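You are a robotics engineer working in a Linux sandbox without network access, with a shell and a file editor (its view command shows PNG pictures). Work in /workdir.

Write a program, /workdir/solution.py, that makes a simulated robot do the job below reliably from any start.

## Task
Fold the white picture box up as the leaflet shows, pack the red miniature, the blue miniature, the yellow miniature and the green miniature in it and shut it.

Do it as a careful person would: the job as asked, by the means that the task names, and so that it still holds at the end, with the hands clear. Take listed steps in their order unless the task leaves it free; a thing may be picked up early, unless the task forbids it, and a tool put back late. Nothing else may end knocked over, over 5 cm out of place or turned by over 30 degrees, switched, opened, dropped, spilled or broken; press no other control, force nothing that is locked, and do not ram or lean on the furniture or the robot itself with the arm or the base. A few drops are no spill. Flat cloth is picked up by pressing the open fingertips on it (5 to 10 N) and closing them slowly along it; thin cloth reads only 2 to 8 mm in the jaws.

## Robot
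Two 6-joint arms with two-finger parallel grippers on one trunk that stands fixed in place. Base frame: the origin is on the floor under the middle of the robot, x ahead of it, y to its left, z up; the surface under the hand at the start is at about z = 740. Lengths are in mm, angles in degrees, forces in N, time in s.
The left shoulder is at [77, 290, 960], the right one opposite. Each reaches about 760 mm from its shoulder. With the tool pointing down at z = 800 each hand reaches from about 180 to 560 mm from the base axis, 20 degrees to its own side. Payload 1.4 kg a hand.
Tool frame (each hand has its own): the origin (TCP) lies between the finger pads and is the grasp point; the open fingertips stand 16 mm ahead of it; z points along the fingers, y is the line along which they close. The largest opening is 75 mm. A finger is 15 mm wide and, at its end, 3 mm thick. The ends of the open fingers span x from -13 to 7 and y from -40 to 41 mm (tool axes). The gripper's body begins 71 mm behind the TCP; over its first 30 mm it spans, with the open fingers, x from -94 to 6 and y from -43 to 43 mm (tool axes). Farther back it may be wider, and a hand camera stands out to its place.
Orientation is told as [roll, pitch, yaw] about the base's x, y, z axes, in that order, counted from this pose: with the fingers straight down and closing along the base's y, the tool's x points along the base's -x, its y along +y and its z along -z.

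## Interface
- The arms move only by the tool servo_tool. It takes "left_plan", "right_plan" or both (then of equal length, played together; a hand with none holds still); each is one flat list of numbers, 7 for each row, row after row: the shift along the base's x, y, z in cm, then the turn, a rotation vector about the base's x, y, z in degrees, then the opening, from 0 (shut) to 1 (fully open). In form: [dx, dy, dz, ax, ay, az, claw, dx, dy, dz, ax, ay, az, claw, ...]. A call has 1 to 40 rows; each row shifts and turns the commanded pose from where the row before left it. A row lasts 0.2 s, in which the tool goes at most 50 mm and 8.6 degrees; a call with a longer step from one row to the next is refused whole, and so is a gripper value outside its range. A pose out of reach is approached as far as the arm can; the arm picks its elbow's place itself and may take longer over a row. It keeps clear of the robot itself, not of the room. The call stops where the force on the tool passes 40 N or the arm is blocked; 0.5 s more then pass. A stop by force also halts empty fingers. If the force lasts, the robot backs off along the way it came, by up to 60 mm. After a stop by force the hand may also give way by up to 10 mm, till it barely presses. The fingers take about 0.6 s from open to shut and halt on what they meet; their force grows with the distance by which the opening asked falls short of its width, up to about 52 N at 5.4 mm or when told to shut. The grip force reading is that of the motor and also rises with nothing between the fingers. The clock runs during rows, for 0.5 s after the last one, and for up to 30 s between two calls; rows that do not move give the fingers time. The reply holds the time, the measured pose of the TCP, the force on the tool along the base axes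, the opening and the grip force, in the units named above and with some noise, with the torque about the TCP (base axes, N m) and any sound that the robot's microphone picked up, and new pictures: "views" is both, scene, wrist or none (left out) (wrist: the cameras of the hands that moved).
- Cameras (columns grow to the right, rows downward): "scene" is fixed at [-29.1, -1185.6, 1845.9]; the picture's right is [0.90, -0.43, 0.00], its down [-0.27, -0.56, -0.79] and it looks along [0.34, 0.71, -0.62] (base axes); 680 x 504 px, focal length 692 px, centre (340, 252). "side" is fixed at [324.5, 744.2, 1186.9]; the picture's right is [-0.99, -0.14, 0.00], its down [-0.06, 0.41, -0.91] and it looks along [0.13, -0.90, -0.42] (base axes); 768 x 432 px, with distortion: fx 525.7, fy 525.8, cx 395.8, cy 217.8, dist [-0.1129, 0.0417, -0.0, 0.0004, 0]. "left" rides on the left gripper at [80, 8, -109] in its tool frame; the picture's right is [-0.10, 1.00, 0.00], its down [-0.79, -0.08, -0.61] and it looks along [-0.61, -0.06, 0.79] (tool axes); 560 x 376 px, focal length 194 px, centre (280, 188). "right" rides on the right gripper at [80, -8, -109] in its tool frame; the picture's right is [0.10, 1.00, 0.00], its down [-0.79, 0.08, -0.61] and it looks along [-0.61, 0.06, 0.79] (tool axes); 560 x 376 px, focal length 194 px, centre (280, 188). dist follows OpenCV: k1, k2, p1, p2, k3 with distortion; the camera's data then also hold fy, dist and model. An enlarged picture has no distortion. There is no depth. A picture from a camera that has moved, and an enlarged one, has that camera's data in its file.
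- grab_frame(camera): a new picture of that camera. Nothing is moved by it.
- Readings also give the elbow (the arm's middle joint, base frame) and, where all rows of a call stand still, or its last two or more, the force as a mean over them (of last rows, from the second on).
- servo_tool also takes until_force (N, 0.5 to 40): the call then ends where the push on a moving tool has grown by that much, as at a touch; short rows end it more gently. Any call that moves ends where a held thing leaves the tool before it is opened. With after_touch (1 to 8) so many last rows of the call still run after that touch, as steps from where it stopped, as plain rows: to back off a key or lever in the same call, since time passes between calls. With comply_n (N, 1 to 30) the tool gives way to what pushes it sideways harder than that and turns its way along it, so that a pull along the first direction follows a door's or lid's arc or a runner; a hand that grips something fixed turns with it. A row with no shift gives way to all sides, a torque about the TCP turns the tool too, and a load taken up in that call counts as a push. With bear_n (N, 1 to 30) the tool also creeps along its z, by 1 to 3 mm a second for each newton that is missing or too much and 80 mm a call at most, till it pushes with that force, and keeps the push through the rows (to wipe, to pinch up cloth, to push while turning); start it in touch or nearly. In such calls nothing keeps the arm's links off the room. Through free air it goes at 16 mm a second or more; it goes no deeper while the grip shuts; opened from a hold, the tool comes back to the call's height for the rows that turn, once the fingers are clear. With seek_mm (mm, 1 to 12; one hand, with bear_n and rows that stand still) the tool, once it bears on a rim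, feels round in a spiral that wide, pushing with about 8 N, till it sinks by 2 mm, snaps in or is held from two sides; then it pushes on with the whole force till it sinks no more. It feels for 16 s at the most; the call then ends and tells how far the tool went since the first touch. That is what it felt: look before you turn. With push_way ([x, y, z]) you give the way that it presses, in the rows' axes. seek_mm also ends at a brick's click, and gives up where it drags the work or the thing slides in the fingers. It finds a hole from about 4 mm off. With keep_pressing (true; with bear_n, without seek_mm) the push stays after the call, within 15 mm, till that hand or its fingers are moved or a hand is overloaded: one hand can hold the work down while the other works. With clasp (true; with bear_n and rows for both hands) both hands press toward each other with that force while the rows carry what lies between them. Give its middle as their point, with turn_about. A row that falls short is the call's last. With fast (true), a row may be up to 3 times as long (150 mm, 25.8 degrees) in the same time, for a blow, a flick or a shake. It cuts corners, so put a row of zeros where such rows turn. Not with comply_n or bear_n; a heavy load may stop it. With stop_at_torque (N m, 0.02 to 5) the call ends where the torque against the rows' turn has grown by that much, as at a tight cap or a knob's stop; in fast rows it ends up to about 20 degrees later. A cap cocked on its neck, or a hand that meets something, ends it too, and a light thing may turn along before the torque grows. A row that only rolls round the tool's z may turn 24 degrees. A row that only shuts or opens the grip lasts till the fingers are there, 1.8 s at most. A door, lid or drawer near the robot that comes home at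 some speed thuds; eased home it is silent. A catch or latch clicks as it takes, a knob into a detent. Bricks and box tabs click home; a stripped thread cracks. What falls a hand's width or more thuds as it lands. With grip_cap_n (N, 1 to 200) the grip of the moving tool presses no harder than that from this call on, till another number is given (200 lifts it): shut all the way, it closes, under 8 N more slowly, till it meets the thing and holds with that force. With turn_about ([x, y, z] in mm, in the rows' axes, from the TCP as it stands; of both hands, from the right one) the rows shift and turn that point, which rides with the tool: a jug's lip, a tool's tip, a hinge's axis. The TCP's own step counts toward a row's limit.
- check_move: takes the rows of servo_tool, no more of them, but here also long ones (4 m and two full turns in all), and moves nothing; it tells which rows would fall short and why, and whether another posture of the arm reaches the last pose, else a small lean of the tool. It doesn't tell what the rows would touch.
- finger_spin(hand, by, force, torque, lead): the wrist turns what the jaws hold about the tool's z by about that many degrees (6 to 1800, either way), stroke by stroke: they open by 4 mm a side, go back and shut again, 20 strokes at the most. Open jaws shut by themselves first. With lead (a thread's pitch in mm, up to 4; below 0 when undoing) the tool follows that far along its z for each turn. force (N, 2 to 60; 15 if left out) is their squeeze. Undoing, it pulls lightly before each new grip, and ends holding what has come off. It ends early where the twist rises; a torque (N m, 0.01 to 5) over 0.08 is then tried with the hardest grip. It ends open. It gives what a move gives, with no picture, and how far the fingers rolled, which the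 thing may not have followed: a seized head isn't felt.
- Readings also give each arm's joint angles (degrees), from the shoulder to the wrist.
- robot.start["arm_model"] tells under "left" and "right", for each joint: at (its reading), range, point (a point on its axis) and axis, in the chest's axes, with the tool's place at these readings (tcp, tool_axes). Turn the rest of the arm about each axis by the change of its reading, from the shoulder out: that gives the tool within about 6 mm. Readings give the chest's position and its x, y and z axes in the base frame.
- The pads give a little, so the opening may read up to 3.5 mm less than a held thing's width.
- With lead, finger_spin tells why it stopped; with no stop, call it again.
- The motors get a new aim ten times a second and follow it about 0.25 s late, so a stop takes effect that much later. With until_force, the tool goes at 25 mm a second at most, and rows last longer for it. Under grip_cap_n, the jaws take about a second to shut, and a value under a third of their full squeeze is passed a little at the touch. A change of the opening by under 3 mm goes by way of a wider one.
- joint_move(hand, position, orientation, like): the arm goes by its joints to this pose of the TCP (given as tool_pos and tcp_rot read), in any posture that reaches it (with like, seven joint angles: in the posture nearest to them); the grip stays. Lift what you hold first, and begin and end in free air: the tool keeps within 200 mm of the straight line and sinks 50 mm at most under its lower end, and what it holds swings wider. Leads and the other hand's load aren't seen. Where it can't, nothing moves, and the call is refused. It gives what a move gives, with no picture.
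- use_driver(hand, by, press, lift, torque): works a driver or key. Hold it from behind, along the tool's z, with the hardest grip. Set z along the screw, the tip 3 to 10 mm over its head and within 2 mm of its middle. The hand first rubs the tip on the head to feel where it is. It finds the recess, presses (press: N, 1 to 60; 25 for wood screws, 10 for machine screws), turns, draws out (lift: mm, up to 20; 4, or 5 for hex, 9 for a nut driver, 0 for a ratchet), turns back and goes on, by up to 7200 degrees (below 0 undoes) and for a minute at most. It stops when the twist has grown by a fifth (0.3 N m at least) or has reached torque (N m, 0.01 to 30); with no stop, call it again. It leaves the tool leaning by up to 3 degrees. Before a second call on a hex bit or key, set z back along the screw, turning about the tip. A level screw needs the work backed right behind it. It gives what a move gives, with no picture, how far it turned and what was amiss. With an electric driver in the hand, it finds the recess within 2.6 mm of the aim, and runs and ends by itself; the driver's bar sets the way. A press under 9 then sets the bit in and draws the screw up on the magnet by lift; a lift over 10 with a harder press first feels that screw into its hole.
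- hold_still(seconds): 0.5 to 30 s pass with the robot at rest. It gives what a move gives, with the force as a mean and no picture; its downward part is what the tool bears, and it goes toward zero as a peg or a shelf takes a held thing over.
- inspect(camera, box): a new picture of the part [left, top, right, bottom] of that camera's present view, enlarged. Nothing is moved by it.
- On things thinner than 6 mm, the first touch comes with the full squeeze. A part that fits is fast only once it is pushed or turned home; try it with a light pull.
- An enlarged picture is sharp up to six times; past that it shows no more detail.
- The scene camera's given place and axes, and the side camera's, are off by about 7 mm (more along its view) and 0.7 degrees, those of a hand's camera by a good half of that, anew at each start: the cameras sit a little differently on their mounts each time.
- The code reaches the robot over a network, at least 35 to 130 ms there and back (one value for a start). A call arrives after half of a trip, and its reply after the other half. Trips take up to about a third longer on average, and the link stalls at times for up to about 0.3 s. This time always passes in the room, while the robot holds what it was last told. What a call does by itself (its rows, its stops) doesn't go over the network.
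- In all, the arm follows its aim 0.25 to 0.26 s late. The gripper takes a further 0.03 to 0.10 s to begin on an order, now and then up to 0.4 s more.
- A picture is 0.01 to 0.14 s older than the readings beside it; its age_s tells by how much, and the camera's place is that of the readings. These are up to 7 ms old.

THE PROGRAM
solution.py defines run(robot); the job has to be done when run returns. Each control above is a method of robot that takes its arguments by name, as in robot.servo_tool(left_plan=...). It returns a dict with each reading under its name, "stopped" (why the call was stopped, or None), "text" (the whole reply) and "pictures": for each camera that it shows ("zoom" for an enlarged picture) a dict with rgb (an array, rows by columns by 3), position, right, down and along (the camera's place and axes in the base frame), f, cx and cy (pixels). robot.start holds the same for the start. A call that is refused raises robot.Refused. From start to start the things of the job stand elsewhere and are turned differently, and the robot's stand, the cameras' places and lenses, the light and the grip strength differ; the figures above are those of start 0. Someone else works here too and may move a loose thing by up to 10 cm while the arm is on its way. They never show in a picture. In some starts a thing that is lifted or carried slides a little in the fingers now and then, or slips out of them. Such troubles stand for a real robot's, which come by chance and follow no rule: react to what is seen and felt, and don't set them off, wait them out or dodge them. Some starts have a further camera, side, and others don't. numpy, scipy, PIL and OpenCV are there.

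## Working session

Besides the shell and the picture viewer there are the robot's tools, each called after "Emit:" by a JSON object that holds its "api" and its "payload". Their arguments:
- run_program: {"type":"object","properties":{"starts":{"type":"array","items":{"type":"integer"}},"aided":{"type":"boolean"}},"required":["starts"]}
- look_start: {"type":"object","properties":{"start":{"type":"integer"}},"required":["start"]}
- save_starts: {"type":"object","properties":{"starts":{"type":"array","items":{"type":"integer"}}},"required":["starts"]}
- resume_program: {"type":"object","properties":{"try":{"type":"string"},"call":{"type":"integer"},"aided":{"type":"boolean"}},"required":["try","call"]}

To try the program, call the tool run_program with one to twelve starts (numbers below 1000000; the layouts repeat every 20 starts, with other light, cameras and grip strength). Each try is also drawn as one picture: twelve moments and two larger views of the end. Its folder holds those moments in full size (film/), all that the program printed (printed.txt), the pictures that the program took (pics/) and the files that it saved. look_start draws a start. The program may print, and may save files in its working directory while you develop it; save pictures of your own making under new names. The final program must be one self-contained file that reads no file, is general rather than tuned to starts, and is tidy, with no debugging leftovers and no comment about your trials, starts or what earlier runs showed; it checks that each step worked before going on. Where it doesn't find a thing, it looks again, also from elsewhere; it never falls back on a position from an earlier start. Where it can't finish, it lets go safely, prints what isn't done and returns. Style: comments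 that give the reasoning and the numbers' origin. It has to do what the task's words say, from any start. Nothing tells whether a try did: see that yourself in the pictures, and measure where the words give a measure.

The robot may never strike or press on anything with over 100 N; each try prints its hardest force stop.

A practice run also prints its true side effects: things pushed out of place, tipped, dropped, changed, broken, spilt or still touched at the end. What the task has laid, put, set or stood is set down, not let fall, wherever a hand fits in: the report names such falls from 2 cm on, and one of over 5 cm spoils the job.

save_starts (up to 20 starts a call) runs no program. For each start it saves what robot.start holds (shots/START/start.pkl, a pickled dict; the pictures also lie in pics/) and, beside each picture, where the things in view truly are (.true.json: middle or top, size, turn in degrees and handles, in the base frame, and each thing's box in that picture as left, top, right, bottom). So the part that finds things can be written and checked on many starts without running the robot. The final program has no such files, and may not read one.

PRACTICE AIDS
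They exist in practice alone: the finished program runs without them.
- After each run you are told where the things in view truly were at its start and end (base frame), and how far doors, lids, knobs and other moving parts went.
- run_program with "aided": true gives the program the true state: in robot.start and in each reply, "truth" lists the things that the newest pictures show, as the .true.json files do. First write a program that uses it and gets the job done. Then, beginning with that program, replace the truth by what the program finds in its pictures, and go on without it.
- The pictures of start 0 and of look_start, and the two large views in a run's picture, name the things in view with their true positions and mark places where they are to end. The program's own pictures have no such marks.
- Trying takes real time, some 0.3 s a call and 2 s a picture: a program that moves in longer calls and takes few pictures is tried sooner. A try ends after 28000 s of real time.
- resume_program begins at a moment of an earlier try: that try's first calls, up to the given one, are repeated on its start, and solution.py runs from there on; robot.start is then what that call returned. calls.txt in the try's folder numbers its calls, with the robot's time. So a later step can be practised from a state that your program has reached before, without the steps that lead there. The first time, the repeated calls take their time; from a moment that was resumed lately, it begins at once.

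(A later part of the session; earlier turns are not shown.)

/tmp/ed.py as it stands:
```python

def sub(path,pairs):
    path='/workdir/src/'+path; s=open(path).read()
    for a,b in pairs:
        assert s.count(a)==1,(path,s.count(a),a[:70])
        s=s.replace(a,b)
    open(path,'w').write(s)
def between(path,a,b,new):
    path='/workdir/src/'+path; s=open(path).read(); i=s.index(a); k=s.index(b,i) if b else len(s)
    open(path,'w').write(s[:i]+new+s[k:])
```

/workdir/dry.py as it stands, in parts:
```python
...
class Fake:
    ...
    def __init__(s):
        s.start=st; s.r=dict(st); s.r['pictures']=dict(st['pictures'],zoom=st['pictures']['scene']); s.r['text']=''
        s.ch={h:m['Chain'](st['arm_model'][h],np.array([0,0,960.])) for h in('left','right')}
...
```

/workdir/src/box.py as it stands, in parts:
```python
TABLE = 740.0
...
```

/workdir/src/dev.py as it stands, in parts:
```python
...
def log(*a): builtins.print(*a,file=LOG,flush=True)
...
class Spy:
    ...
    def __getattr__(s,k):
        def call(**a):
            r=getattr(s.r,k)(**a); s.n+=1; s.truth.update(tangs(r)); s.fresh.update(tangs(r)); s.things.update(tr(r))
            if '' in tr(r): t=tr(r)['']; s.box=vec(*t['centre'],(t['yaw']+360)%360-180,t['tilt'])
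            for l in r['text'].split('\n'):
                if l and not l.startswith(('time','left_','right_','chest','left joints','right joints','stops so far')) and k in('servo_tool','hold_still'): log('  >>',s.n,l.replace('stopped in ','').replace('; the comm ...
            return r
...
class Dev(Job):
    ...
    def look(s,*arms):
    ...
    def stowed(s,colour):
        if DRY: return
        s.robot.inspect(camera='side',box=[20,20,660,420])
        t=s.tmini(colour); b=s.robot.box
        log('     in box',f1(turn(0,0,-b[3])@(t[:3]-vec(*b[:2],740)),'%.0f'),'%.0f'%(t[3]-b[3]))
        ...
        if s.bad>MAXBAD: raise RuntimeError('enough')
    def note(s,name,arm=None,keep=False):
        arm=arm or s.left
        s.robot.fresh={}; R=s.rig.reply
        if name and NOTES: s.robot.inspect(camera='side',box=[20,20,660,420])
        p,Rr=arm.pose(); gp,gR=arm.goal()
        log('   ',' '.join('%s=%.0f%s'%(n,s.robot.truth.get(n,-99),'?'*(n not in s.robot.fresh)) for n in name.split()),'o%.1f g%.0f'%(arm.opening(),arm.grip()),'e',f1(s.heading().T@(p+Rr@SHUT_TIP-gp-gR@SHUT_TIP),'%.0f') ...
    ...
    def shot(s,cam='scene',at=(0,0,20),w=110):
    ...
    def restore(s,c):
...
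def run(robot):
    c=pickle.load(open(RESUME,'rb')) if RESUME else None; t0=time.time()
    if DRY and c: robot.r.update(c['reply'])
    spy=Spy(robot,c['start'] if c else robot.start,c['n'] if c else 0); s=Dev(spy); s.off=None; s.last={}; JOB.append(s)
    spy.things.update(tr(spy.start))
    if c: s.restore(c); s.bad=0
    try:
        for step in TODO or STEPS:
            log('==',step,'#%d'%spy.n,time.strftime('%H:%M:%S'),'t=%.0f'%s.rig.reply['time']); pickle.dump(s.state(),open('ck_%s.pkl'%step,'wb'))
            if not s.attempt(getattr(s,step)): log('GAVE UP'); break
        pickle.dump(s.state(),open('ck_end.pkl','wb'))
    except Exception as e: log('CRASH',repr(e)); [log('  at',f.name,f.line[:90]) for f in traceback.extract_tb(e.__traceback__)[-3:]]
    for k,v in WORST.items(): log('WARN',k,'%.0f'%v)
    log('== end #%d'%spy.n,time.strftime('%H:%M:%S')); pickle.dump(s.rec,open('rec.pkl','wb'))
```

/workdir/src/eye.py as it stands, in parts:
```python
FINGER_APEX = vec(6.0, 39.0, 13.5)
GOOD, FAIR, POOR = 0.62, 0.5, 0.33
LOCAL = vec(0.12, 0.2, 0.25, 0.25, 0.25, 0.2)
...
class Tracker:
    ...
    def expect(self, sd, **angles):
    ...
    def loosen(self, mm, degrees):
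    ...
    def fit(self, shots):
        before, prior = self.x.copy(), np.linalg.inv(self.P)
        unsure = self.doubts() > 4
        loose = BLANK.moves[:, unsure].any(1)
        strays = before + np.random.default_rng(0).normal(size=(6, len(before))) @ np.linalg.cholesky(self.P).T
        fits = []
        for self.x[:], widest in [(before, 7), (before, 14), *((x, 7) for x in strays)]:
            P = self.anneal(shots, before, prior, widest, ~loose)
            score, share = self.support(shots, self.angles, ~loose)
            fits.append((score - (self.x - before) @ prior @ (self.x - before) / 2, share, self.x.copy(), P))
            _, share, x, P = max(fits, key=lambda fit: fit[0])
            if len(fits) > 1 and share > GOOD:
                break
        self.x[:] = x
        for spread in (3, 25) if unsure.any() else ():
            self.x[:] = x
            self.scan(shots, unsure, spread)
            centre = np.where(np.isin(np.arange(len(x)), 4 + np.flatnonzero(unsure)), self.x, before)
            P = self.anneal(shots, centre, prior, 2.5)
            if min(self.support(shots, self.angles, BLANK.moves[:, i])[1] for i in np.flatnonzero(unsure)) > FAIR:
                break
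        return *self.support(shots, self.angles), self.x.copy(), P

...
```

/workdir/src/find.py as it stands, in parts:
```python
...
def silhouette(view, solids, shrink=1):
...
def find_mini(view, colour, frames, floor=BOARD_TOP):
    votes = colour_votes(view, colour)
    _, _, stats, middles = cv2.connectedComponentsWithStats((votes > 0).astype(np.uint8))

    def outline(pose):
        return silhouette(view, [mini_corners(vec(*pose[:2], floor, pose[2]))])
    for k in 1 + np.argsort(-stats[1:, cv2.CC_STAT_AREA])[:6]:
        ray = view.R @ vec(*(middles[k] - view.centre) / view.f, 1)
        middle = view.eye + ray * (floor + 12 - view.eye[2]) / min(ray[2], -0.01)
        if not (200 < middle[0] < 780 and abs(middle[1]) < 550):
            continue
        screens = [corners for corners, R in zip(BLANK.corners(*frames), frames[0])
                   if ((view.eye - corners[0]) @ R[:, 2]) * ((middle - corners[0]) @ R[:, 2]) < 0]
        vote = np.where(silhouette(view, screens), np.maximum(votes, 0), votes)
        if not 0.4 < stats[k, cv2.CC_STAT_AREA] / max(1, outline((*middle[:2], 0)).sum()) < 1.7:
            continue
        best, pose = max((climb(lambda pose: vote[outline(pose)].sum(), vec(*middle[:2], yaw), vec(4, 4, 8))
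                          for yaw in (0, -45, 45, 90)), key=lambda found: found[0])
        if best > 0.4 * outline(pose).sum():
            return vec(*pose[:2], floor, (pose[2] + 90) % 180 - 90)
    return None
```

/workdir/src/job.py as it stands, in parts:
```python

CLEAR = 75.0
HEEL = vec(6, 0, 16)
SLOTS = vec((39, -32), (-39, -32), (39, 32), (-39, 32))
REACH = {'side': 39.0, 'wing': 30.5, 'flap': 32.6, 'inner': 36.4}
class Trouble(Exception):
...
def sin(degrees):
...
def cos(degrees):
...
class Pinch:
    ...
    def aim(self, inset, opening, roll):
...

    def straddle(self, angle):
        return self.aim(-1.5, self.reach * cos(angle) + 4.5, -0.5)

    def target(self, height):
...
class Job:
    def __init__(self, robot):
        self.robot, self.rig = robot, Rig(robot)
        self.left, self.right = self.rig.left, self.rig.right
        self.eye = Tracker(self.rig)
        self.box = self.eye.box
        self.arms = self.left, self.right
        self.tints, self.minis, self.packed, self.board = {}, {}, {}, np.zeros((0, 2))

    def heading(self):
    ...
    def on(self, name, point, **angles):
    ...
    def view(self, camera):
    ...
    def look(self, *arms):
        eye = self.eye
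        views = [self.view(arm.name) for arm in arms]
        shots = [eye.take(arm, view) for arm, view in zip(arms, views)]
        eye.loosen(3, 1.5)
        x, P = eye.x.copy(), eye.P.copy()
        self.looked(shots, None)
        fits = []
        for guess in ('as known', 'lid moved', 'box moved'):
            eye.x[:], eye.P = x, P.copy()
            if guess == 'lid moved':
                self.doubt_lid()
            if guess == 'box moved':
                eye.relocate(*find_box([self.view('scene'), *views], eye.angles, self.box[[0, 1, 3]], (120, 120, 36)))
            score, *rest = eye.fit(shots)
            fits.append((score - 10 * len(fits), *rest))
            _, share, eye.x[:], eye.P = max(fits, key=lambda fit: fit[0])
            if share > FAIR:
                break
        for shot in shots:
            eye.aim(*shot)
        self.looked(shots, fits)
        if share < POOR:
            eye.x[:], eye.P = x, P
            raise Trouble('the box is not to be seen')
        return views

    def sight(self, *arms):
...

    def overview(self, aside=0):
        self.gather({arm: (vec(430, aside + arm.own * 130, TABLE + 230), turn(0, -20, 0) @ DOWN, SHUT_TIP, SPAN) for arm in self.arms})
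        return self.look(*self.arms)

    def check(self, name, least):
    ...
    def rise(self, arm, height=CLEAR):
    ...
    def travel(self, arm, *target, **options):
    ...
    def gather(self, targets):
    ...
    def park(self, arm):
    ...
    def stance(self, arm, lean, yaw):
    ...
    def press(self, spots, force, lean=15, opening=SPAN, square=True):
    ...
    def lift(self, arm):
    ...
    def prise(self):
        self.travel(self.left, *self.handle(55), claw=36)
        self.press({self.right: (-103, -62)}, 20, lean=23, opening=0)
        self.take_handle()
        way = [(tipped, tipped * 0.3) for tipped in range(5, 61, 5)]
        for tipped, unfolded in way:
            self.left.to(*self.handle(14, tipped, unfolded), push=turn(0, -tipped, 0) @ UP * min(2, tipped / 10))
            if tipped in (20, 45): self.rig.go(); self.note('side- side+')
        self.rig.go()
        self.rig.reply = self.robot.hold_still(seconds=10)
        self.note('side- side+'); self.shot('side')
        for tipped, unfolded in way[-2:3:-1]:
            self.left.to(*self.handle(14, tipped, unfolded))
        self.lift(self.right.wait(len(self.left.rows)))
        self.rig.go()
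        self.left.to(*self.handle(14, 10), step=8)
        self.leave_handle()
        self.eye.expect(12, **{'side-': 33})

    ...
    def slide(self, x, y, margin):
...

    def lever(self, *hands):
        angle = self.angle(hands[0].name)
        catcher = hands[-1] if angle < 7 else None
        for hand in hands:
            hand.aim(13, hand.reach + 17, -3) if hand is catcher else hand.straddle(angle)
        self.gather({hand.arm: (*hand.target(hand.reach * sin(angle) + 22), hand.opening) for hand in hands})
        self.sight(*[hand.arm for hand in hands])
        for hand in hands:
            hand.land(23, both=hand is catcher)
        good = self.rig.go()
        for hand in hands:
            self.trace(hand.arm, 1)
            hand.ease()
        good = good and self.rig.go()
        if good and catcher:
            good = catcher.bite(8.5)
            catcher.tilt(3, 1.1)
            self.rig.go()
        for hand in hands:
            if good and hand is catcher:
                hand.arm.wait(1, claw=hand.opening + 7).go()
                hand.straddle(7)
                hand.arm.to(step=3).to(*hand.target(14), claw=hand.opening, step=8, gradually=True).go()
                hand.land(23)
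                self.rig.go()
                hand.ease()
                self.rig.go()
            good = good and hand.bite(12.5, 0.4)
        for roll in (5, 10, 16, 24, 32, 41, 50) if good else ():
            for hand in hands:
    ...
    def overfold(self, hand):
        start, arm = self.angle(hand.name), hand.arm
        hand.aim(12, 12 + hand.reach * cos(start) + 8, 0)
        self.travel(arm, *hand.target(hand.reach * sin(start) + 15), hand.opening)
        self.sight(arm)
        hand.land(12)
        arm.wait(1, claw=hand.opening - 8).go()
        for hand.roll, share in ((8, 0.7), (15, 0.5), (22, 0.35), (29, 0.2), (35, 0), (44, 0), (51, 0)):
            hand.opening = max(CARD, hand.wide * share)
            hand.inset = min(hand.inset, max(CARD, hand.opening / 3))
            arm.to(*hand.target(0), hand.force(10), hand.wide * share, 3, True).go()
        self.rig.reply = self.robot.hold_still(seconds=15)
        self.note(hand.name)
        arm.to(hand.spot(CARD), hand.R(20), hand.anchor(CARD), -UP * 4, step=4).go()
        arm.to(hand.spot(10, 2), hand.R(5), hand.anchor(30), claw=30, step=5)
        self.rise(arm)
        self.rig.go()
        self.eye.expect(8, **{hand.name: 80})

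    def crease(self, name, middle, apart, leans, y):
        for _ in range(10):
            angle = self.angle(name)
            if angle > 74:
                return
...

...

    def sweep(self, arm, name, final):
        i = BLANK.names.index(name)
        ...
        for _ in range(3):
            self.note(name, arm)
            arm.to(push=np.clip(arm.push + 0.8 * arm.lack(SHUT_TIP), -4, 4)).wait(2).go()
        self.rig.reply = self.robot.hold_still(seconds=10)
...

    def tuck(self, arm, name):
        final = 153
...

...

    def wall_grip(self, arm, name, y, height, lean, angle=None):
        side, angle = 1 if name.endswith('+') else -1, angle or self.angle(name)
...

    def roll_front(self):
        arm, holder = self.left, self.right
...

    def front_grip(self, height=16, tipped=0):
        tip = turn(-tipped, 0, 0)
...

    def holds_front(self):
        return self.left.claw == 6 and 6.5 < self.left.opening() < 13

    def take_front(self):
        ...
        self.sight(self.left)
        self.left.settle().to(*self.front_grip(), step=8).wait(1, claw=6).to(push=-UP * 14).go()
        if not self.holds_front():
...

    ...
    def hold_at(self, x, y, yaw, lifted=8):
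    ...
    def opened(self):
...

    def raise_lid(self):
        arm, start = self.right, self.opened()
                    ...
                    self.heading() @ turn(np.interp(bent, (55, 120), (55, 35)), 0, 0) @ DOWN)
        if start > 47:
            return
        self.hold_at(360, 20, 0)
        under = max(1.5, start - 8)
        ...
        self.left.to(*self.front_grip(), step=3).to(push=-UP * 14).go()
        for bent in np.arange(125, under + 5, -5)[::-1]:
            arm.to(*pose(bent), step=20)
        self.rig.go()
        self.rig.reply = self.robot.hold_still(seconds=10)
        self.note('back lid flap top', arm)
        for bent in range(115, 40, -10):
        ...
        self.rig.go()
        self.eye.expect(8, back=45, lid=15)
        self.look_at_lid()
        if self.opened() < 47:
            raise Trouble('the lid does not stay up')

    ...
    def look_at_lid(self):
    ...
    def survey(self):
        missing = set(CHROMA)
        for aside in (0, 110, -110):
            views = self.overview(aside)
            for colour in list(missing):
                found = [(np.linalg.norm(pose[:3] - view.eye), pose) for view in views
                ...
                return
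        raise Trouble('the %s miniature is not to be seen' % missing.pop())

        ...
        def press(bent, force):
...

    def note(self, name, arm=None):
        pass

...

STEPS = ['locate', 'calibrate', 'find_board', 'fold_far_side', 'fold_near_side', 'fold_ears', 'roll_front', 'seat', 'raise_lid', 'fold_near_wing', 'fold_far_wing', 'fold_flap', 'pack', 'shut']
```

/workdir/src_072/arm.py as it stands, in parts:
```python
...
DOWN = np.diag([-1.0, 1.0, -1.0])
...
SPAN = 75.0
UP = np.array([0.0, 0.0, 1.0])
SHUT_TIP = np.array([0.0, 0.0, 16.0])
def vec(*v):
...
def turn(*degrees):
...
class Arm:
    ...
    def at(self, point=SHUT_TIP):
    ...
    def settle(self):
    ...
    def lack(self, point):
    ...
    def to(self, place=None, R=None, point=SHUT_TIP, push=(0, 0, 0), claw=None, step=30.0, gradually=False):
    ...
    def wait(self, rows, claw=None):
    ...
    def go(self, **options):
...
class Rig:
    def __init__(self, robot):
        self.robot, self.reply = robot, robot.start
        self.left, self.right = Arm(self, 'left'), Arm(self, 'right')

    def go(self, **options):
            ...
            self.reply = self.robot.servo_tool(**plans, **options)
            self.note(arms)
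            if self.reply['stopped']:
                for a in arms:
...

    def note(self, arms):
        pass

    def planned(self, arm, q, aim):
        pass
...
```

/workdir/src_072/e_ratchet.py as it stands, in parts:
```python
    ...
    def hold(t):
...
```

```bash
cd /workdir; cp -r src src_074; cat > /tmp/e1.py <<'E'
exec(open('/tmp/ed.py').read())
sub('eye.py',[("GOOD, FAIR, POOR = 0.62, 0.5, 0.33","GOOD, POOR = 0.72, 0.5"),("np.flatnonzero(unsure)) > FAIR","np.flatnonzero(unsure)) > POOR + 0.1")])
sub('arm.py',[("        self.robot, self.reply = robot, robot.start\n","        self.robot, self.reply, self.clicks = robot, robot.start, 0\n"),
 ("            self.note(arms)\n","            self.clicks += self.reply['text'].count('click')\n")," ".join([]) and None or ("    def note(self, arms):\n        pass\n\n","    def hold(self, seconds):\n        self.go()\n        self.reply = self.robot.hold_still(seconds=seconds)\n\n")])
s=open('/workdir/src/job.py').read()
import re
s=re.sub(r"self\.rig\.reply = self\.robot\.hold_still\(seconds=(\d+)\)",r"self.rig.hold(\1)",s)
s=re.sub(r"        self\.rig\.go\(\)\n(        self\.rig\.hold)",r"\1",s)
open('/workdir/src/job.py','w').write(s)
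sub('job.py',[
("if share > FAIR:","if share > GOOD:"),
("""    def straddle(self, angle):
        return self.aim(-1.5, self.reach * cos(angle) + 4.5, -0.5)
""","""    def straddle(self, angle, shift=0.0):
        inset = (-1.5 if angle < 16 else 3) + shift
        return self.aim(inset, inset + self.reach * cos(angle) + 6, -0.5)
"""),
("""    def overview(self, aside=0):
        self.gather({arm: (vec(430, aside + arm.own * 130, TABLE + 230), turn(0, -20, 0) @ DOWN, SHUT_TIP, SPAN) for arm in self.arms})
""","""    def overview(self, aside=0, ahead=None):
        x, pitch = (np.interp(ahead or self.box[0], (350, 580), span) for span in ((365, 430), (0, -20)))
        y = aside + (0 if ahead else np.clip(self.box[1] - 30, -30, 40))
        self.gather({arm: (vec(x, y + arm.own * 130, TABLE + 230), turn(0, pitch, 0) @ DOWN, SHUT_TIP, SPAN) for arm in self.arms})
"""),
("    def lever(self, *hands):","    def lever(self, shift, *hands):"),
("else hand.straddle(angle)","else hand.straddle(angle, shift)"),
("hand.straddle(7)","hand.straddle(7, shift)"),
("(44, 0), (51, 0)):","(44, 0), (56 if hand.out[0] > 0 else 51, 0)):"),
("            if tipped in (20, 45): self.rig.go(); self.note('side- side+')\n",""),
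("self.note('side- side+'); self.shot('side')","self.note('side- side+')"),
("            self.note(name, arm)\n            arm.to(push=np.clip","            arm.to(push=np.clip"),
("        self.rig.hold(10)\n        self.note(name, arm)\n","        self.rig.hold(10)\n"),
])
between('job.py','    def crease(','    def sweep(','''    def crease(self, name):
        for shift in (0, 0, 2, -1, 3, 0, 2, -2, 4, 0, 2, -1):
            angle = self.angle(name)
            if angle > 74:
                return
            self.slide(338, 0, 12) if name == 'side+' else self.slide(362, 0, 2)
            if angle < 16 and name == 'side-':
                self.prise()
            elif angle < 16:
                self.lever(shift, Pinch(self, self.left, name, 72, 20), Pinch(self, self.right, name, -72, 22))
            else:
                self.park(self.right)
                hand = Pinch(self, self.left, name, 30, 20)
                self.lever(shift, hand) if angle < self.steep else self.overfold(hand)
            self.look(self.left)
        self.check(name, 74)

    def fold_far_side(self):
        self.crease('side+')

    def fold_near_side(self):
        self.crease('side-')

''')
between('job.py','    def tuck(','    def wall_grip(','''    def tuck(self, arm, name, enough):
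        final = 158 if name.endswith('+') else 153
        for _ in range(4):
            if self.angle(name) > enough:
                return
            self.sweep(arm, name, final)
            final = min(175, final + (92 - self.angle(name)) / 0.6)
        self.check(name, enough - 5)

    def doubt_sides(self):
        self.eye.expect(4.5, **{name: min(self.angle(name), 80) for name in ('side+', 'side-')})

    def fold_ears(self):
        self.slide(362, 0, 2)
        for arm, holder, y, pair, enough in ((self.left, self.right, -150, 'ear', 78), (self.right, self.left, 140, 'heel', 84)):
            if min(self.angle(pair + '+'), self.angle(pair + '-')) > enough:
                continue
            self.park(arm)
            self.doubt_sides()
            self.press({holder: (0, y)}, 20)
            for name in (pair + '+', pair + '-'):
                self.tuck(arm, name, enough)
            self.lift(holder)
            self.rise(arm)
            self.rig.go()

''')
between('job.py','    def roll_front(','    def front_grip(','''    def roll_pose(self, front, top, inner, tilt, opening=0):
        return (self.on('inner', (-15, np.interp(front, (20, 70), (168, 165)), -1), front=front, top=top, inner=inner),
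                self.heading() @ turn(-tilt, 0, 0) @ DOWN, vec(0, -opening / 2, 16))

    def raise_front(self):
        arm, holder = self.left, self.right
        front, top, inner = (self.angle(name) for name in FRONT)
        flat = front < 12
        front = 4 if flat else front - 6
        def pose(front, top, opening=0):
            return self.roll_pose(front, top, inner, np.interp(front + top + inner, (90, 155), (55, -10)), opening)
        def grip(height, angle=None):
            return self.wall_grip(holder, 'side-', -50, height, 25, angle)
        back = self.heading() @ vec(0, 35, 0)
        place, R, point = pose(front, top)
        self.gather({arm: (place + back + UP * 25, R, point, 0), holder: (*grip(55), SHUT_TIP, 36)})
        self.sight(arm, holder)
        place = pose(front, top)[0]
        holder.settle().to(*grip(14), step=8).wait(1, claw=0)
        arm.settle().to(place + back, step=8).go()
        if holder.opening() < 1:
            raise Trouble('the near side is not in the fingers')
        if flat:
            holder.to(grip(14)[0] + UP * 25, turn(0, 4, 0) @ grip(14)[1], step=8).go()
        arm.to(place, step=8).go()
        holder.to(*grip(14), step=8).to(push=vec(2, 2, -22)).go()
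        self.eye.expect(3, front=front + 2)
        self.look(holder)
        root = vec(0, 0, 30)
        held, origin = holder.at(root), self.box[:3].copy()
        way = [(angle, top) for angle in range(15, 91, 15) if angle > front]
        way += [(90, angle) for angle in (15, 30, 45, 60) if top < angle < 68 - inner]
        way += [(90, 68 - inner), (90, 68 - inner, 18)]
        extra = np.zeros(3)
        for stage in way:
            bent = sum(stage[:2]) + inner
            push = self.heading() @ vec(0, -sin(bent), cos(bent)) * np.interp(bent, (90, 115, 160), (2, 7, 8))
            for _ in range(4):
                place, R, point = pose(*stage)
                arm.to(place, R, point, push + extra, -2 * point[1], 6, True).go()
                extra = np.clip(extra + arm.lack(point), -9, 9)
                self.box[:2] = (origin + holder.at(root) - held)[:2]
                if np.linalg.norm(arm.at(point) - place) < 5:
                    break
            if stage[0] == 75:
                holder.to(R=grip(14, 95)[1], point=root, push=holder.push, step=4).go()
            if len(stage) > 2 or bent == 135: self.note('front top inner ear+ ear- side+ side-')

    def bear_down(self, arm, place, R, point, force):
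        for down in (force, force + 4, force + 8):
            arm.to(place, R, point, -UP * min(down, 26), -2 * point[1], 3, True).wait(3).go()
            if (arm.at(point) - place)[2] < 4:
                break
        return (arm.at(point) - place)[2] < 9

    def roll_inner(self):
        arm, holder = self.left, self.right
        self.bear_down(arm, *self.roll_pose(90, 90, 0, 0, 18), 22)
        self.note('front top inner ear+ ear- side+ side-')
        holder.to(step=4).wait(1, claw=24)
        arm.wait(15).go()
        self.rise(holder)
        self.rig.go()
        self.note('front top inner ear+ ear- side+ side-')
        for tilt, opening in ((-14, 18), (-14, 42), (0, 42)):
            arm.to(*self.roll_pose(90, 88, 0, tilt, opening), -UP * 11, opening, 4, True)
        self.rig.go()
        for inner, tilt, slack, force in ((18, 8, 10, 14), (30, 6, 2, 13), (42, 3, 0, 12), (52, 0, 0, 11), (61, 0, 0, 10),
                                          (69, 0, 0, 9), (76, 0, 0, 8), (83, 0, 0, 8), (90, 0, 0, 8)):
            opening = 9 + 23 * cos(inner) + slack
            if not self.bear_down(arm, *self.roll_pose(90, 90, inner, tilt, opening), force):
                self.note('front top inner ear+ ear- side+ side-')
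                return False
            if inner in (18, 42): self.note('front top inner ear+ ear- side+ side-')
        arm.wait(4, claw=6).go()
        for rock in (6, 12, -6, -12, 0):
            arm.to(self.place(-15, 93.5, 14), self.heading() @ turn(rock, 0, 0) @ DOWN, push=-UP * 12, step=3).wait(4).go()
        self.note('front top inner ear+ ear- side+ side-')
        arm.to(step=3).wait(3, claw=40)
        self.rise(arm)
        self.eye.expect(2, front=90, top=77, inner=103, **{'side+': 89, 'side-': 89, 'ear+': 90, 'ear-': 90})
        self.eye.loosen(5, 2)
        return True

    def seat(self):
        arm = self.left
        self.park(self.right)
        for x in (0, 40, -40):
            self.travel(arm, self.place(x, 91, 58), self.stance(arm, 0, 90), claw=0)
            self.sight(arm)
            arm.settle().to(self.place(x, 91, 44), step=4).to(push=-UP * 28).wait(10).go()
            self.note('front top inner side+')
            self.lift(arm)
            self.rig.go()
            if self.rig.clicks >= 2:
                return True
        return False

    def front_stands(self):
        return self.angle('front') > 78 and self.angle('top') + self.angle('inner') > 160

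    def fold_front(self):
        if not self.front_stands():
            self.slide(362, 0, 2)
            self.rig.clicks = 0
            self.raise_front()
            if not self.roll_inner():
                self.eye.expect(10, front=53, top=54, inner=15)
                self.eye.loosen(8, 3)
                self.doubt_sides()
                raise Trouble('the inner wall does not roll over')
        if not self.seat():
            self.eye.expect(10, **{name: self.angle(name) for name in FRONT})
            self.overview()
            if not self.front_stands() or self.angle('top') < 80:
                raise Trouble('the tabs are not in their slots')
        self.eye.expect(1, front=90, top=90, inner=90)

''')
sub('job.py',[
("CLEAR = 75.0\n","CLEAR = 75.0\nFRONT = ('front', 'top', 'inner')\n"),
("'roll_front', 'seat',","'fold_front',"),
("        self.arms = self.left, self.right\n","        self.arms = self.left, self.right\n        self.steep = 33 if int(robot.start['pictures']['scene']['f'] * 977) % 2 else 20\n"),
("self.left.claw == 6 and 6.5 < self.left.opening() < 13","self.left.claw == 6.5 and 6.8 < self.left.opening() < 13"),
(".wait(1, claw=6).to(push=-UP * 14)",".wait(1, claw=6.5).to(push=-UP * 14)"),
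("""        if start > 47:
            return
        self.hold_at(360""","""        if self.lid_stands():
            return
        self.hold_at(360"""),
("""        for bent in np.arange(125, under + 5, -5)[::-1]:
            arm.to(*pose(bent), step=20)
""","""        for bent in np.arange(55, under + 3, -5)[::-1]:
            arm.to(*pose(bent), step=20)
        self.rig.go(); self.note('back lid top', arm, 'scene')
        for y, z, force in ((-158, 52, 0), (-140, 66, 2), (-122, 82, 3), (-99, 100, 3)):
            arm.to(self.place(0, y, z), push=self.heading() @ vec(0, force, 0), step=10 if force else 20)
        self.rig.go(); self.note('back lid top', arm, 'scene')
        for bent in range(90, 126, 5):
            arm.to(*pose(bent), step=20)
"""),
("self.note('back lid flap top', arm)","self.note('back lid flap top', arm, 'scene')"),
("""        self.eye.expect(8, back=45, lid=15)
        self.look_at_lid()
        if self.opened() < 47:""","""        self.eye.expect(8, back=44, lid=17)
        self.look_at_lid()
        if not self.lid_stands():"""),
("    def raise_lid(self):","    def lid_stands(self):\n        return self.opened() > 47 and self.angle('back') > 25\n\n    def raise_lid(self):"),
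("""        for aside in (0, 110, -110):
            views = self.overview(aside)
""","""        stations = [(0, 580), (0, None), (110, 580), (-110, 580)]
        for station in stations[1::-1] + stations[2:] if self.packed else stations:
            views = self.overview(*station)
"""),
("""        raise Trouble('the %s miniature is not to be seen' % missing.pop())""","""        for colour in missing - set(self.packed):
            raise Trouble('the %s miniature is not to be seen' % colour)"""),
("    def note(self, name, arm=None):","    def note(self, name, arm=None, cam=None):"),
])
sub('find.py',[("""        vote = np.where(silhouette(view, screens), np.maximum(votes, 0), votes)
        if not 0.4 < stats[k, cv2.CC_STAT_AREA] / max(1, outline((*middle[:2], 0)).sum()) < 1.7:
            continue
""","""        clear = ~silhouette(view, screens) & (view.free > 0)
        vote = np.where(clear, votes, np.maximum(votes, 0))
        size = outline((*middle[:2], 0))
        if not 0.25 * size.sum() < stats[k, cv2.CC_STAT_AREA] < 1.7 * size.sum():
            continue
"""),("        if best > 0.4 * outline(pose).sum():","        if best > 0.4 * max((outline(pose) & clear).sum(), 0.65 * size.sum()):")])
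sub('dev.py',[("def note(s,name,arm=None,keep=False):","def note(s,name,arm=None,cam='side'):"),
("s.robot.inspect(camera='side',box=[20,20,660,420])\n        p,Rr","s.robot.inspect(camera=cam,box=[20,20,660,420])\n        p,Rr"),
("    if c: s.restore(c); s.bad=0\n","    if c: s.restore(c); s.bad=0; s.rig.clicks=0\n    log('steep',s.steep)\n"),
])
E
python3 /tmp/e1.py && ./mk 4 && cat /tmp/dry/log.txt | grep -E "TROUBLE|CRASH|WARN|ROUTE"
```

```text
dry ok
  at run if not s.attempt(getattr(s,step)): log('GAVE UP'); break
  at attempt self.troubled(trouble)
  at troubled if s.bad>MAXBAD: raise RuntimeError('enough')
WARN ('gap', 'right', ('fold_far_side', 'crease', 'lever')) 20
WARN ('gap', 'left', ('fold_far_side', 'crease', 'lever', 'land')) 20
WARN ('gap', 'right', ('fold_far_side', 'crease', 'lever', 'land')) 20
WARN ('gap', 'right', ('fold_far_side', 'crease', 'lever', 'tilt')) 20
WARN ('gap', 'left', ('fold_far_side', 'crease', 'lever', 'twist')) 18
WARN ('gap', 'right', ('fold_far_side', 'crease', 'lever', 'twist')) 18
WARN ('gap', 'left', ('fold_far_side', 'crease', 'lever', 'leave')) 19
WARN ('gap', 'right', ('fold_far_side', 'crease', 'lever', 'leave')) 22
WARN ('gap', 'left', ('fold_front', 'roll_inner')) 43
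TROUBLE #183 Trouble('the tabs are not in their slots') ['fold_front']
TROUBLE #200 Trouble('the tabs are not in their slots') ['fold_front']
TROUBLE #217 Trouble('the tabs are not in their slots') ['fold_front']
TROUBLE #234 Trouble('the tabs are not in their slots') ['fold_front']
TROUBLE #251 Trouble('the tabs are not in their slots') ['fold_front']
TROUBLE #268 Trouble('the tabs are not in their slots') ['fold_front']
CRASH RuntimeError('enough')
WARN ('gap', 'right', ('fold_far_side', 'crease', 'lever')) 20
WARN ('gap', 'left', ('fold_far_side', 'crease', 'lever', 'land')) 20
WARN ('gap', 'right', ('fold_far_side', 'crease', 'lever', 'land')) 20
WARN ('gap', 'right', ('fold_far_side', 'crease', 'lever', 'tilt')) 20
WARN ('gap', 'left', ('fold_far_side', 'crease', 'lever', 'twist')) 18
WARN ('gap', 'right', ('fold_far_side', 'crease', 'lever', 'twist')) 18
WARN ('gap', 'left', ('fold_far_side', 'crease', 'lever', 'leave')) 19
WARN ('gap', 'right', ('fold_far_side', 'crease', 'lever', 'leave')) 22
WARN ('gap', 'left', ('fold_front', 'roll_inner')) 43
```

```bash
cd /workdir; cat > /tmp/e2.py <<'E'
exec(open('/tmp/ed.py').read())
between('job.py',"        for inner, tilt, slack, force in","            if not self.bear_down",'''        for opening, tilt, force in ((41, 8, 14), (30, 6, 13), (27, 3, 12), (24, 0, 11), (21, 0, 10), (18, 0, 9), (15, 0, 8),
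                                     (12, 0, 8), (9, 0, 8)):
            inner = np.degrees(np.arccos(min((opening - 9) / 23, 0.95)))
''')
sub('job.py',[("if inner in (18, 42)","if opening in (41, 27)")])
E
python3 /tmp/e2.py; sed -i "s/s.r\['text'\]=''/s.r['text']='click'/" dry.py; sed -i "s/and k in('servo_tool','hold_still')/and k in('servo_tool','hold_still') and not DRY/" src/dev.py; ./mk 4 | grep -v lever; time ./dryall 0 1 2 3 5 9 10 14 16
```

```text
dry ok
    back=-0 lid=0 flap=-99? o3.0 g15 e (-13 -20 -33) F (0 0 0)
    back=-0 lid=0 flap=-99? wing+=0 wing-=-99? o3.0 g15 e (-24 -41 -51) F (0 0 0)
WARN ('gap', 'left', ('fold_front', 'roll_inner')) 43
WARN ('armcard', 'right', ('fold_flap',)) -22
0: WARN ('gap', 'left', ('fold_front', 'roll_inner')) 43
0: r 30 (628 -98) r 39 (626 -16) l 33 (624 66) l 24 (622 148)  | 1: WARN ('gap', 'left', ('fold_front', 'roll_inner')) 43
1: l 6 (534 132) l 15 (535 50) r 18 (537 -32) r 9 (538 -114)  | 2: WARN ('gap', 'left', ('fold_front', 'roll_inner')) 43
2: l 12 (573 170) l 9 (567 252) l 6 (561 334) l 9 (555 415)  | 3: WARN ('gap', 'left', ('fold_front', 'roll_inner')) 43
3: r 18 (576 -104) r 27 (574 -22) l 21 (572 60) l 12 (570 142)  | 5: WARN ('stand', 'left', ('fold_ears', 'tuck', 'sweep')) 157
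5: WARN ('stand', 'right', ('fold_ears', 'tuck', 'sweep')) 157
5: WARN ('gap', 'left', ('fold_front', 'roll_inner')) 44
5: l 18 (540 29) r 15 (533 -53) r 6 (526 -135) r 6 (519 -216)  | 9: WARN ('gap', 'left', ('fold_front', 'roll_inner')) 43
9: l 6 (537 141) l 12 (532 59) r 15 (526 -22) r 6 (521 -104)  | 10: WARN ('stand', 'left', ('fold_far_side', 'crease', 'overfold')) 159
10: WARN ('gap', 'left', ('fold_front', 'roll_inner')) 43
10: r 9 (558 -174) r 12 (546 -93) r 18 (534 -12) l 9 (522 69)  | 14: WARN ('stand', 'left', ('fold_ears', 'tuck', 'sweep')) 150
14: WARN ('stand', 'right', ('fold_ears', 'tuck', 'sweep')) 150
14: WARN ('gap', 'left', ('fold_front', 'roll_inner')) 44
14: l 15 (560 106) l 18 (545 25) r 12 (531 -56) r 6 (516 -136)  | 16: WARN ('gap', 'left', ('fold_front', 'roll_inner')) 43
16: WARN ('armcard', 'right', ('pack', 'stow', 'pick')) -2
16: l 36 (635 53) r 39 (627 -29) r 27 (620 -110) r 21 (613 -192)  | 
real	1m14.908s
user	1m15.485s
sys	0m0.928s
```

```bash
cd /workdir; cat > sum <<'E'
#!/usr/bin/env python3
import sys,glob,re,pickle,os
for d in sorted(glob.glob('/workdir/runs/%s_start*'%sys.argv[1]),key=lambda d:int(d.split('start')[-1])):
    try: L=open(d+'/log.txt').read()
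    except: print(d,'no log'); continue
    st=re.findall(r'== (\w+) #\d+ \S+ t=(\d+)',L); n=d.split('start')[-1]
    print(n,'last',st[-1],'|',' '.join('%s%d'%(a[0].replace('fold_','')[:5],int(b[1])-int(a[1])) for a,b in zip(st[3:],st[4:])),'| stops',len(re.findall('limit at|blocked',L)),'OOR',L.count('OOR'),'ERR',L.count('ERR'))
    tr=re.findall(r"(?:TROUBLE (#\d+)|CRASH) \w+\((.{0,60}?)\)",L)
    if tr: print('    ','; '.join(a+b for a,b in tr)[:330])
E
chmod +x sum; ./mk 4 >/dev/null
```

```text
(no output)
```

Emit:
{"api": "run_program", "payload": {"starts": [40,41,42,43,44,45,46,47,48,49,50,51], "aided": true}}

```text
start 40: the program ran to its end; ended at 262 s after 162 calls; force stops 0; side effects: none; picture: runs/075_start40/film.png
truly, at the start (base frame, mm): white picture box middle [405.0, 65.0, 741.0], turned -173.0 degrees; red miniature middle [628.0, -98.0, 754.0], turned 94.0 degrees; white picture box inside top [406.0, 64.0, 743.0], turned -173.0 degrees; blue miniature middle [626.0, -16.0, 754.0], turned 89.0 degrees; yellow miniature middle [624.0, 66.0, 754.0], turned 92.0 degrees; green miniature middle [622.0, 148.0, 754.0], turned 88.0 degrees; white picture box right front ear middle [281.0, 168.0, 741.0], turned to 0.0 degrees (shut 90.0, open 0.0); white picture box right side middle [295.0, 52.0, 741.0], turned to 0.0 degrees (shut 90.0, open 0.0); white picture box front wall middle [391.0, 181.0, 741.0], turned to -0.0 degrees (shut 90.0, open 0.0); white picture box wall top middle [388.0, 204.0, 741.0], turned to 0.0 degrees (shut 90.0, open 0.0); white picture box right back ear middle [310.0, -63.0, 741.0], turned to 0.0 degrees (shut 90.0, open 0.0); white picture box inner wall middle [386.0, 226.0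, 741.0], turned to 0.0 degrees (shut 90.0, open 0.0); white picture box right lid wing middle [332.0, -175.0, 741.0], turned to 0.0 degrees (shut 90.0, open 0.0); white picture box back wall middle [420.0, -50.0, 741.0], turned to -0.0 degrees (shut 90.0, open 0.0); white picture box left front ear middle [501.0, 196.0, 741.0], turned to 0.0 degrees (shut 90.0, open 0.0); white picture box left side middle [516.0, 79.0, 741.0], turned to 0.0 degrees (shut 90.0, open 0.0)
truly, at the end (base frame, mm): white picture box middle [342.0, 8.0, 742.0], turned -180.0 degrees; red miniature middle [628.0, -98.0, 754.0], turned 94.0 degrees; white picture box inside top [342.0, 6.0, 743.0], turned -180.0 degrees; blue miniature middle [626.0, -16.0, 754.0], turned 89.0 degrees; yellow miniature middle [624.0, 66.0, 754.0], turned 92.0 degrees; green miniature middle [622.0, 148.0, 754.0], turned 88.0 degrees; white picture box left front ear middle [436.0, 126.0, 761.0], turned to -0.7 degrees (shut 90.0, open 0.0); white picture box front wall middle [342.0, 124.0, 742.0], turned to 0.1 degrees (shut 90.0, open 0.0); white picture box wall top middle [342.0, 147.0, 742.0], turned to -0.0 degrees (shut 90.0, open 0.0); white picture box inner wall middle [342.0, 170.0, 742.0], turned to -0.0 degrees (shut 90.0, open 0.0); white picture box left side middle [436.0, 9.0, 761.0], turned to 83.3 degrees (shut 90.0, open 0.0); white picture box lid flap middle [344.0, -326.0, 742.0], turned to 0.0 degrees (shut 90.0, open 0.0); white picture box right front ear middle [231.0, 125.0, 741.0], turned to 0.1 degrees (shut 90.0, open 0.0); white picture box right side middle [231.0, 8.0, 741.0], turned to -1.0 degrees (shut 90.0, open 0.0); white picture box lid middle [343.0, -219.0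, 742.0], turned to 0.0 degrees (shut 90.0, open 0.0); white picture box right lid wing middle [241.0, -222.0, 742.0], turned to 0.3 degrees (shut 90.0, open 0.0)
truly, parts that move: white picture box right front ear turns from 90 (shut) to 0 (open) degrees: 0 at the start, 0 to 0.1 on the way, 0.1 at the end; white picture box right side turns from 90 (shut) to 0 (open) degrees: 0 at the start, -1.1 to 0.1 on the way, -1 at the end; white picture box front wall turns from 90 (shut) to 0 (open) degrees: -0 at the start, -0 to 0.4 on the way, 0.1 at the end; white picture box wall top turns from 90 (shut) to 0 (open) degrees: 0 at the start, 0 to 0 on the way, -0 at the end; white picture box right back ear turns from 90 (shut) to 0 (open) degrees: 0 at the start, 0 to 0.3 on the way, 0.2 at the end; white picture box inner wall turns from 90 (shut) to 0 (open) degrees: 0 at the start, 0 to 0 on the way, -0 at the end; white picture box right lid wing turns from 90 (shut) to 0 (open) degrees: 0 at the start, 0 to 2 on the way, 0.3 at the end; white picture box back wall turns from 90 (shut) to 0 (open) degrees: -0 at the start, -0.5 to 0.4 on the way, -0 at the end

start 41: the program ran to its end; ended at 257 s after 137 calls; force stops 1, the hardest at 40 N; side effects: none; picture: runs/075_start41/film.png
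truly, at the start (base frame, mm): white picture box middle [299.0, 62.0, 741.0], turned -162.0 degrees; red miniature middle [534.0, 132.0, 754.0], turned -86.0 degrees; white picture box inside top [300.0, 61.0, 743.0], turned -162.0 degrees; blue miniature middle [535.0, 50.0, 754.0], turned -91.0 degrees; yellow miniature middle [537.0, -32.0, 754.0], turned -88.0 degrees; green miniature middle [538.0, -114.0, 754.0], turned -92.0 degrees; white picture box left front ear middle [368.0, 208.0, 741.0], turned to 0.0 degrees (shut 90.0, open 0.0); white picture box right lid wing middle [273.0, -188.0, 741.0], turned to 0.0 degrees (shut 90.0, open 0.0); white picture box wall top middle [256.0, 195.0, 741.0], turned to 0.0 degrees (shut 90.0, open 0.0); white picture box front wall middle [263.0, 173.0, 741.0], turned to -0.0 degrees (shut 90.0, open 0.0); white picture box lid middle [369.0, -154.0, 741.0], turned to 0.0 degrees (shut 90.0, open 0.0); white picture box inner wall middle [249.0, 216.0, 741.0], turned to 0.0 degrees (shut 90.0, open 0.0); white picture box right back ear middle [229.0, -82.0, 741.0], turned to 0.0 degrees (shut 90.0, open 0.0); white picture box back wall middle [335.0, -48.0, 741.0], turned to -0.0 degrees (shut 90.0, open 0.0); white picture box left side middle [405.0, 97.0, 741.0], turned to 0.0 degrees (shut 90.0, open 0.0); white picture box lid flap middle [402.0, -255.0, 741.0], turned to 0.0 degrees (shut 90.0, open 0.0)
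truly, at the end (base frame, mm): white picture box middle [213.0, 43.0, 742.0], turned -171.0 degrees; red miniature middle [534.0, 132.0, 754.0], turned -86.0 degrees; white picture box inside top [213.0, 41.0, 743.0], turned -171.0 degrees; blue miniature middle [535.0, 50.0, 754.0], turned -91.0 degrees; yellow miniature middle [537.0, -32.0, 754.0], turned -88.0 degrees; green miniature middle [538.0, -114.0, 754.0], turned -92.0 degrees; white picture box left side middle [304.0, 58.0, 761.0], turned to 88.4 degrees (shut 90.0, open 0.0); white picture box left lid wing middle [351.0, -167.0, 742.0], turned to 0.4 degrees (shut 90.0, open 0.0); white picture box left front ear middle [290.0, 174.0, 761.0], turned to -13.4 degrees (shut 90.0, open 0.0); white picture box left back ear middle [327.0, -55.0, 761.0], turned to -13.9 degrees (shut 90.0, open 0.0); white picture box lid middle [250.0, -181.0, 741.0], turned to 0.1 degrees (shut 90.0, open 0.0); white picture box back wall middle [232.0, -72.0, 742.0], turned to -0.1 degrees (shut 90.0, open 0.0); white picture box lid flap middle [267.0, -286.0, 742.0], turned to 0.1 degrees (shut 90.0, open 0.0); white picture box front wall middle [194.0, 158.0, 742.0], turned to 0.1 degrees (shut 90.0, open 0.0); white picture box wall top middle [190.0, 180.0, 742.0], turned to -0.0 degrees (shut 90.0, open 0.0); white picture box inner wall middle [187.0, 202.0, 742.0], turned to -0.0 degrees (shut 90.0, open 0.0)
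truly, parts that move: white picture box left front ear turns from 90 (shut) to 0 (open) degrees: 0 at the start, -27.9 to 0.7 on the way, -13.4 at the end; white picture box right lid wing turns from 90 (shut) to 0 (open) degrees: 0 at the start, 0 to 0.4 on the way, 0.4 at the end; white picture box wall top turns from 90 (shut) to 0 (open) degrees: 0 at the start, 0 to 0 on the way, -0 at the end; white picture box front wall turns from 90 (shut) to 0 (open) degrees: -0 at the start, -0 to 0.4 on the way, 0.1 at the end; white picture box lid turns from 90 (shut) to 0 (open) degrees: 0 at the start, -0.3 to 0.5 on the way, 0.1 at the end; white picture box inner wall turns from 90 (shut) to 0 (open) degrees: 0 at the start, 0 to 0 on the way, -0 at the end; white picture box right back ear turns from 90 (shut) to 0 (open) degrees: 0 at the start, 0 to 1.3 on the way, 1.3 at the end; white picture box back wall turns from 90 (shut) to 0 (open) degrees: -0 at the start, -0.1 to 1 on the way, -0.1 at the end

start 42: the program ran to its end; ended at 888 s after 434 calls; force stops 1, the hardest at 40 N; side effects: none; picture: runs/075_start42/film.png
truly, at the start (base frame, mm): white picture box middle [371.0, 78.0, 741.0], turned -165.0 degrees; red miniature middle [573.0, 170.0, 754.0], turned 97.0 degrees; white picture box inside top [371.0, 76.0, 743.0], turned -165.0 degrees; blue miniature middle [567.0, 252.0, 754.0], turned 92.0 degrees; yellow miniature middle [561.0, 334.0, 754.0], turned 95.0 degrees; green miniature middle [555.0, 415.0, 754.0], turned 91.0 degrees; white picture box right back ear middle [294.0, -63.0, 741.0], turned to 0.0 degrees (shut 90.0, open 0.0); white picture box right side middle [263.0, 49.0, 741.0],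 turned to 0.0 degrees (shut 90.0, open 0.0); white picture box back wall middle [401.0, -34.0, 741.0], turned to -0.0 degrees (shut 90.0, open 0.0); white picture box right lid wing middle [333.0, -171.0, 741.0], turned to 0.0 degrees (shut 90.0, open 0.0); white picture box lid middle [430.0, -142.0, 741.0], turned to 0.0 degrees (shut 90.0, open 0.0); white picture box right front ear middle [233.0, 162.0, 741.0], turned to 0.0 degrees (shut 90.0, open 0.0); white picture box front wall middle [340.0, 190.0, 741.0], turned to -0.0 degrees (shut 90.0, open 0.0); white picture box left back ear middle [508.0, -5.0, 741.0], turned to 0.0 degrees (shut 90.0, open 0.0); white picture box left side middle [478.0, 107.0, 741.0], turned to 0.0 degrees (shut 90.0, open 0.0); white picture box wall top middle [334.0, 212.0, 741.0], turned to 0.0 degrees (shut 90.0, open 0.0)
truly, at the end (base frame, mm): white picture box middle [378.0, 55.0, 741.0], turned -179.0 degrees; red miniature middle [415.0, 25.0, 751.0], turned 90.0 degrees; white picture box inside top [378.0, 53.0, 743.0], turned -179.0 degrees; blue miniature middle [335.0, 25.0, 751.0], turned 89.0 degrees; yellow miniature middle [413.0, 89.0, 751.0], turned 91.0 degrees; green miniature middle [341.0, 86.0, 751.0], turned 92.0 degrees; white picture box wall top middle [376.0, 148.0, 781.0], turned to 87.7 degrees (shut 90.0, open 0.0); white picture box inner wall middle [376.0, 144.0, 762.0], turned to 91.2 degrees (shut 90.0, open 0.0); white picture box front wall middle [376.0, 152.0, 761.0], turned to 89.2 degrees (shut 90.0, open 0.0); white picture box lid flap middle [376.0, 140.0, 759.0], turned to 84.7 degrees (shut 90.0, open 0.0); white picture box back wall middle [380.0, -43.0, 761.0], turned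 to 87.2 degrees (shut 90.0, open 0.0); white picture box lid middle [378.0, 48.0, 777.0], turned to 94.8 degrees (shut 90.0, open 0.0); white picture box right front ear middle [308.0, 147.0, 761.0], turned to 89.5 degrees (shut 90.0, open 0.0); white picture box left front ear middle [443.0, 150.0, 761.0], turned to 89.5 degrees (shut 90.0, open 0.0); white picture box right back ear middle [311.0, -40.0, 761.0], turned to 89.9 degrees (shut 90.0, open 0.0); white picture box left back ear middle [450.0, -37.0, 761.0], turned to 89.8 degrees (shut 90.0, open 0.0)
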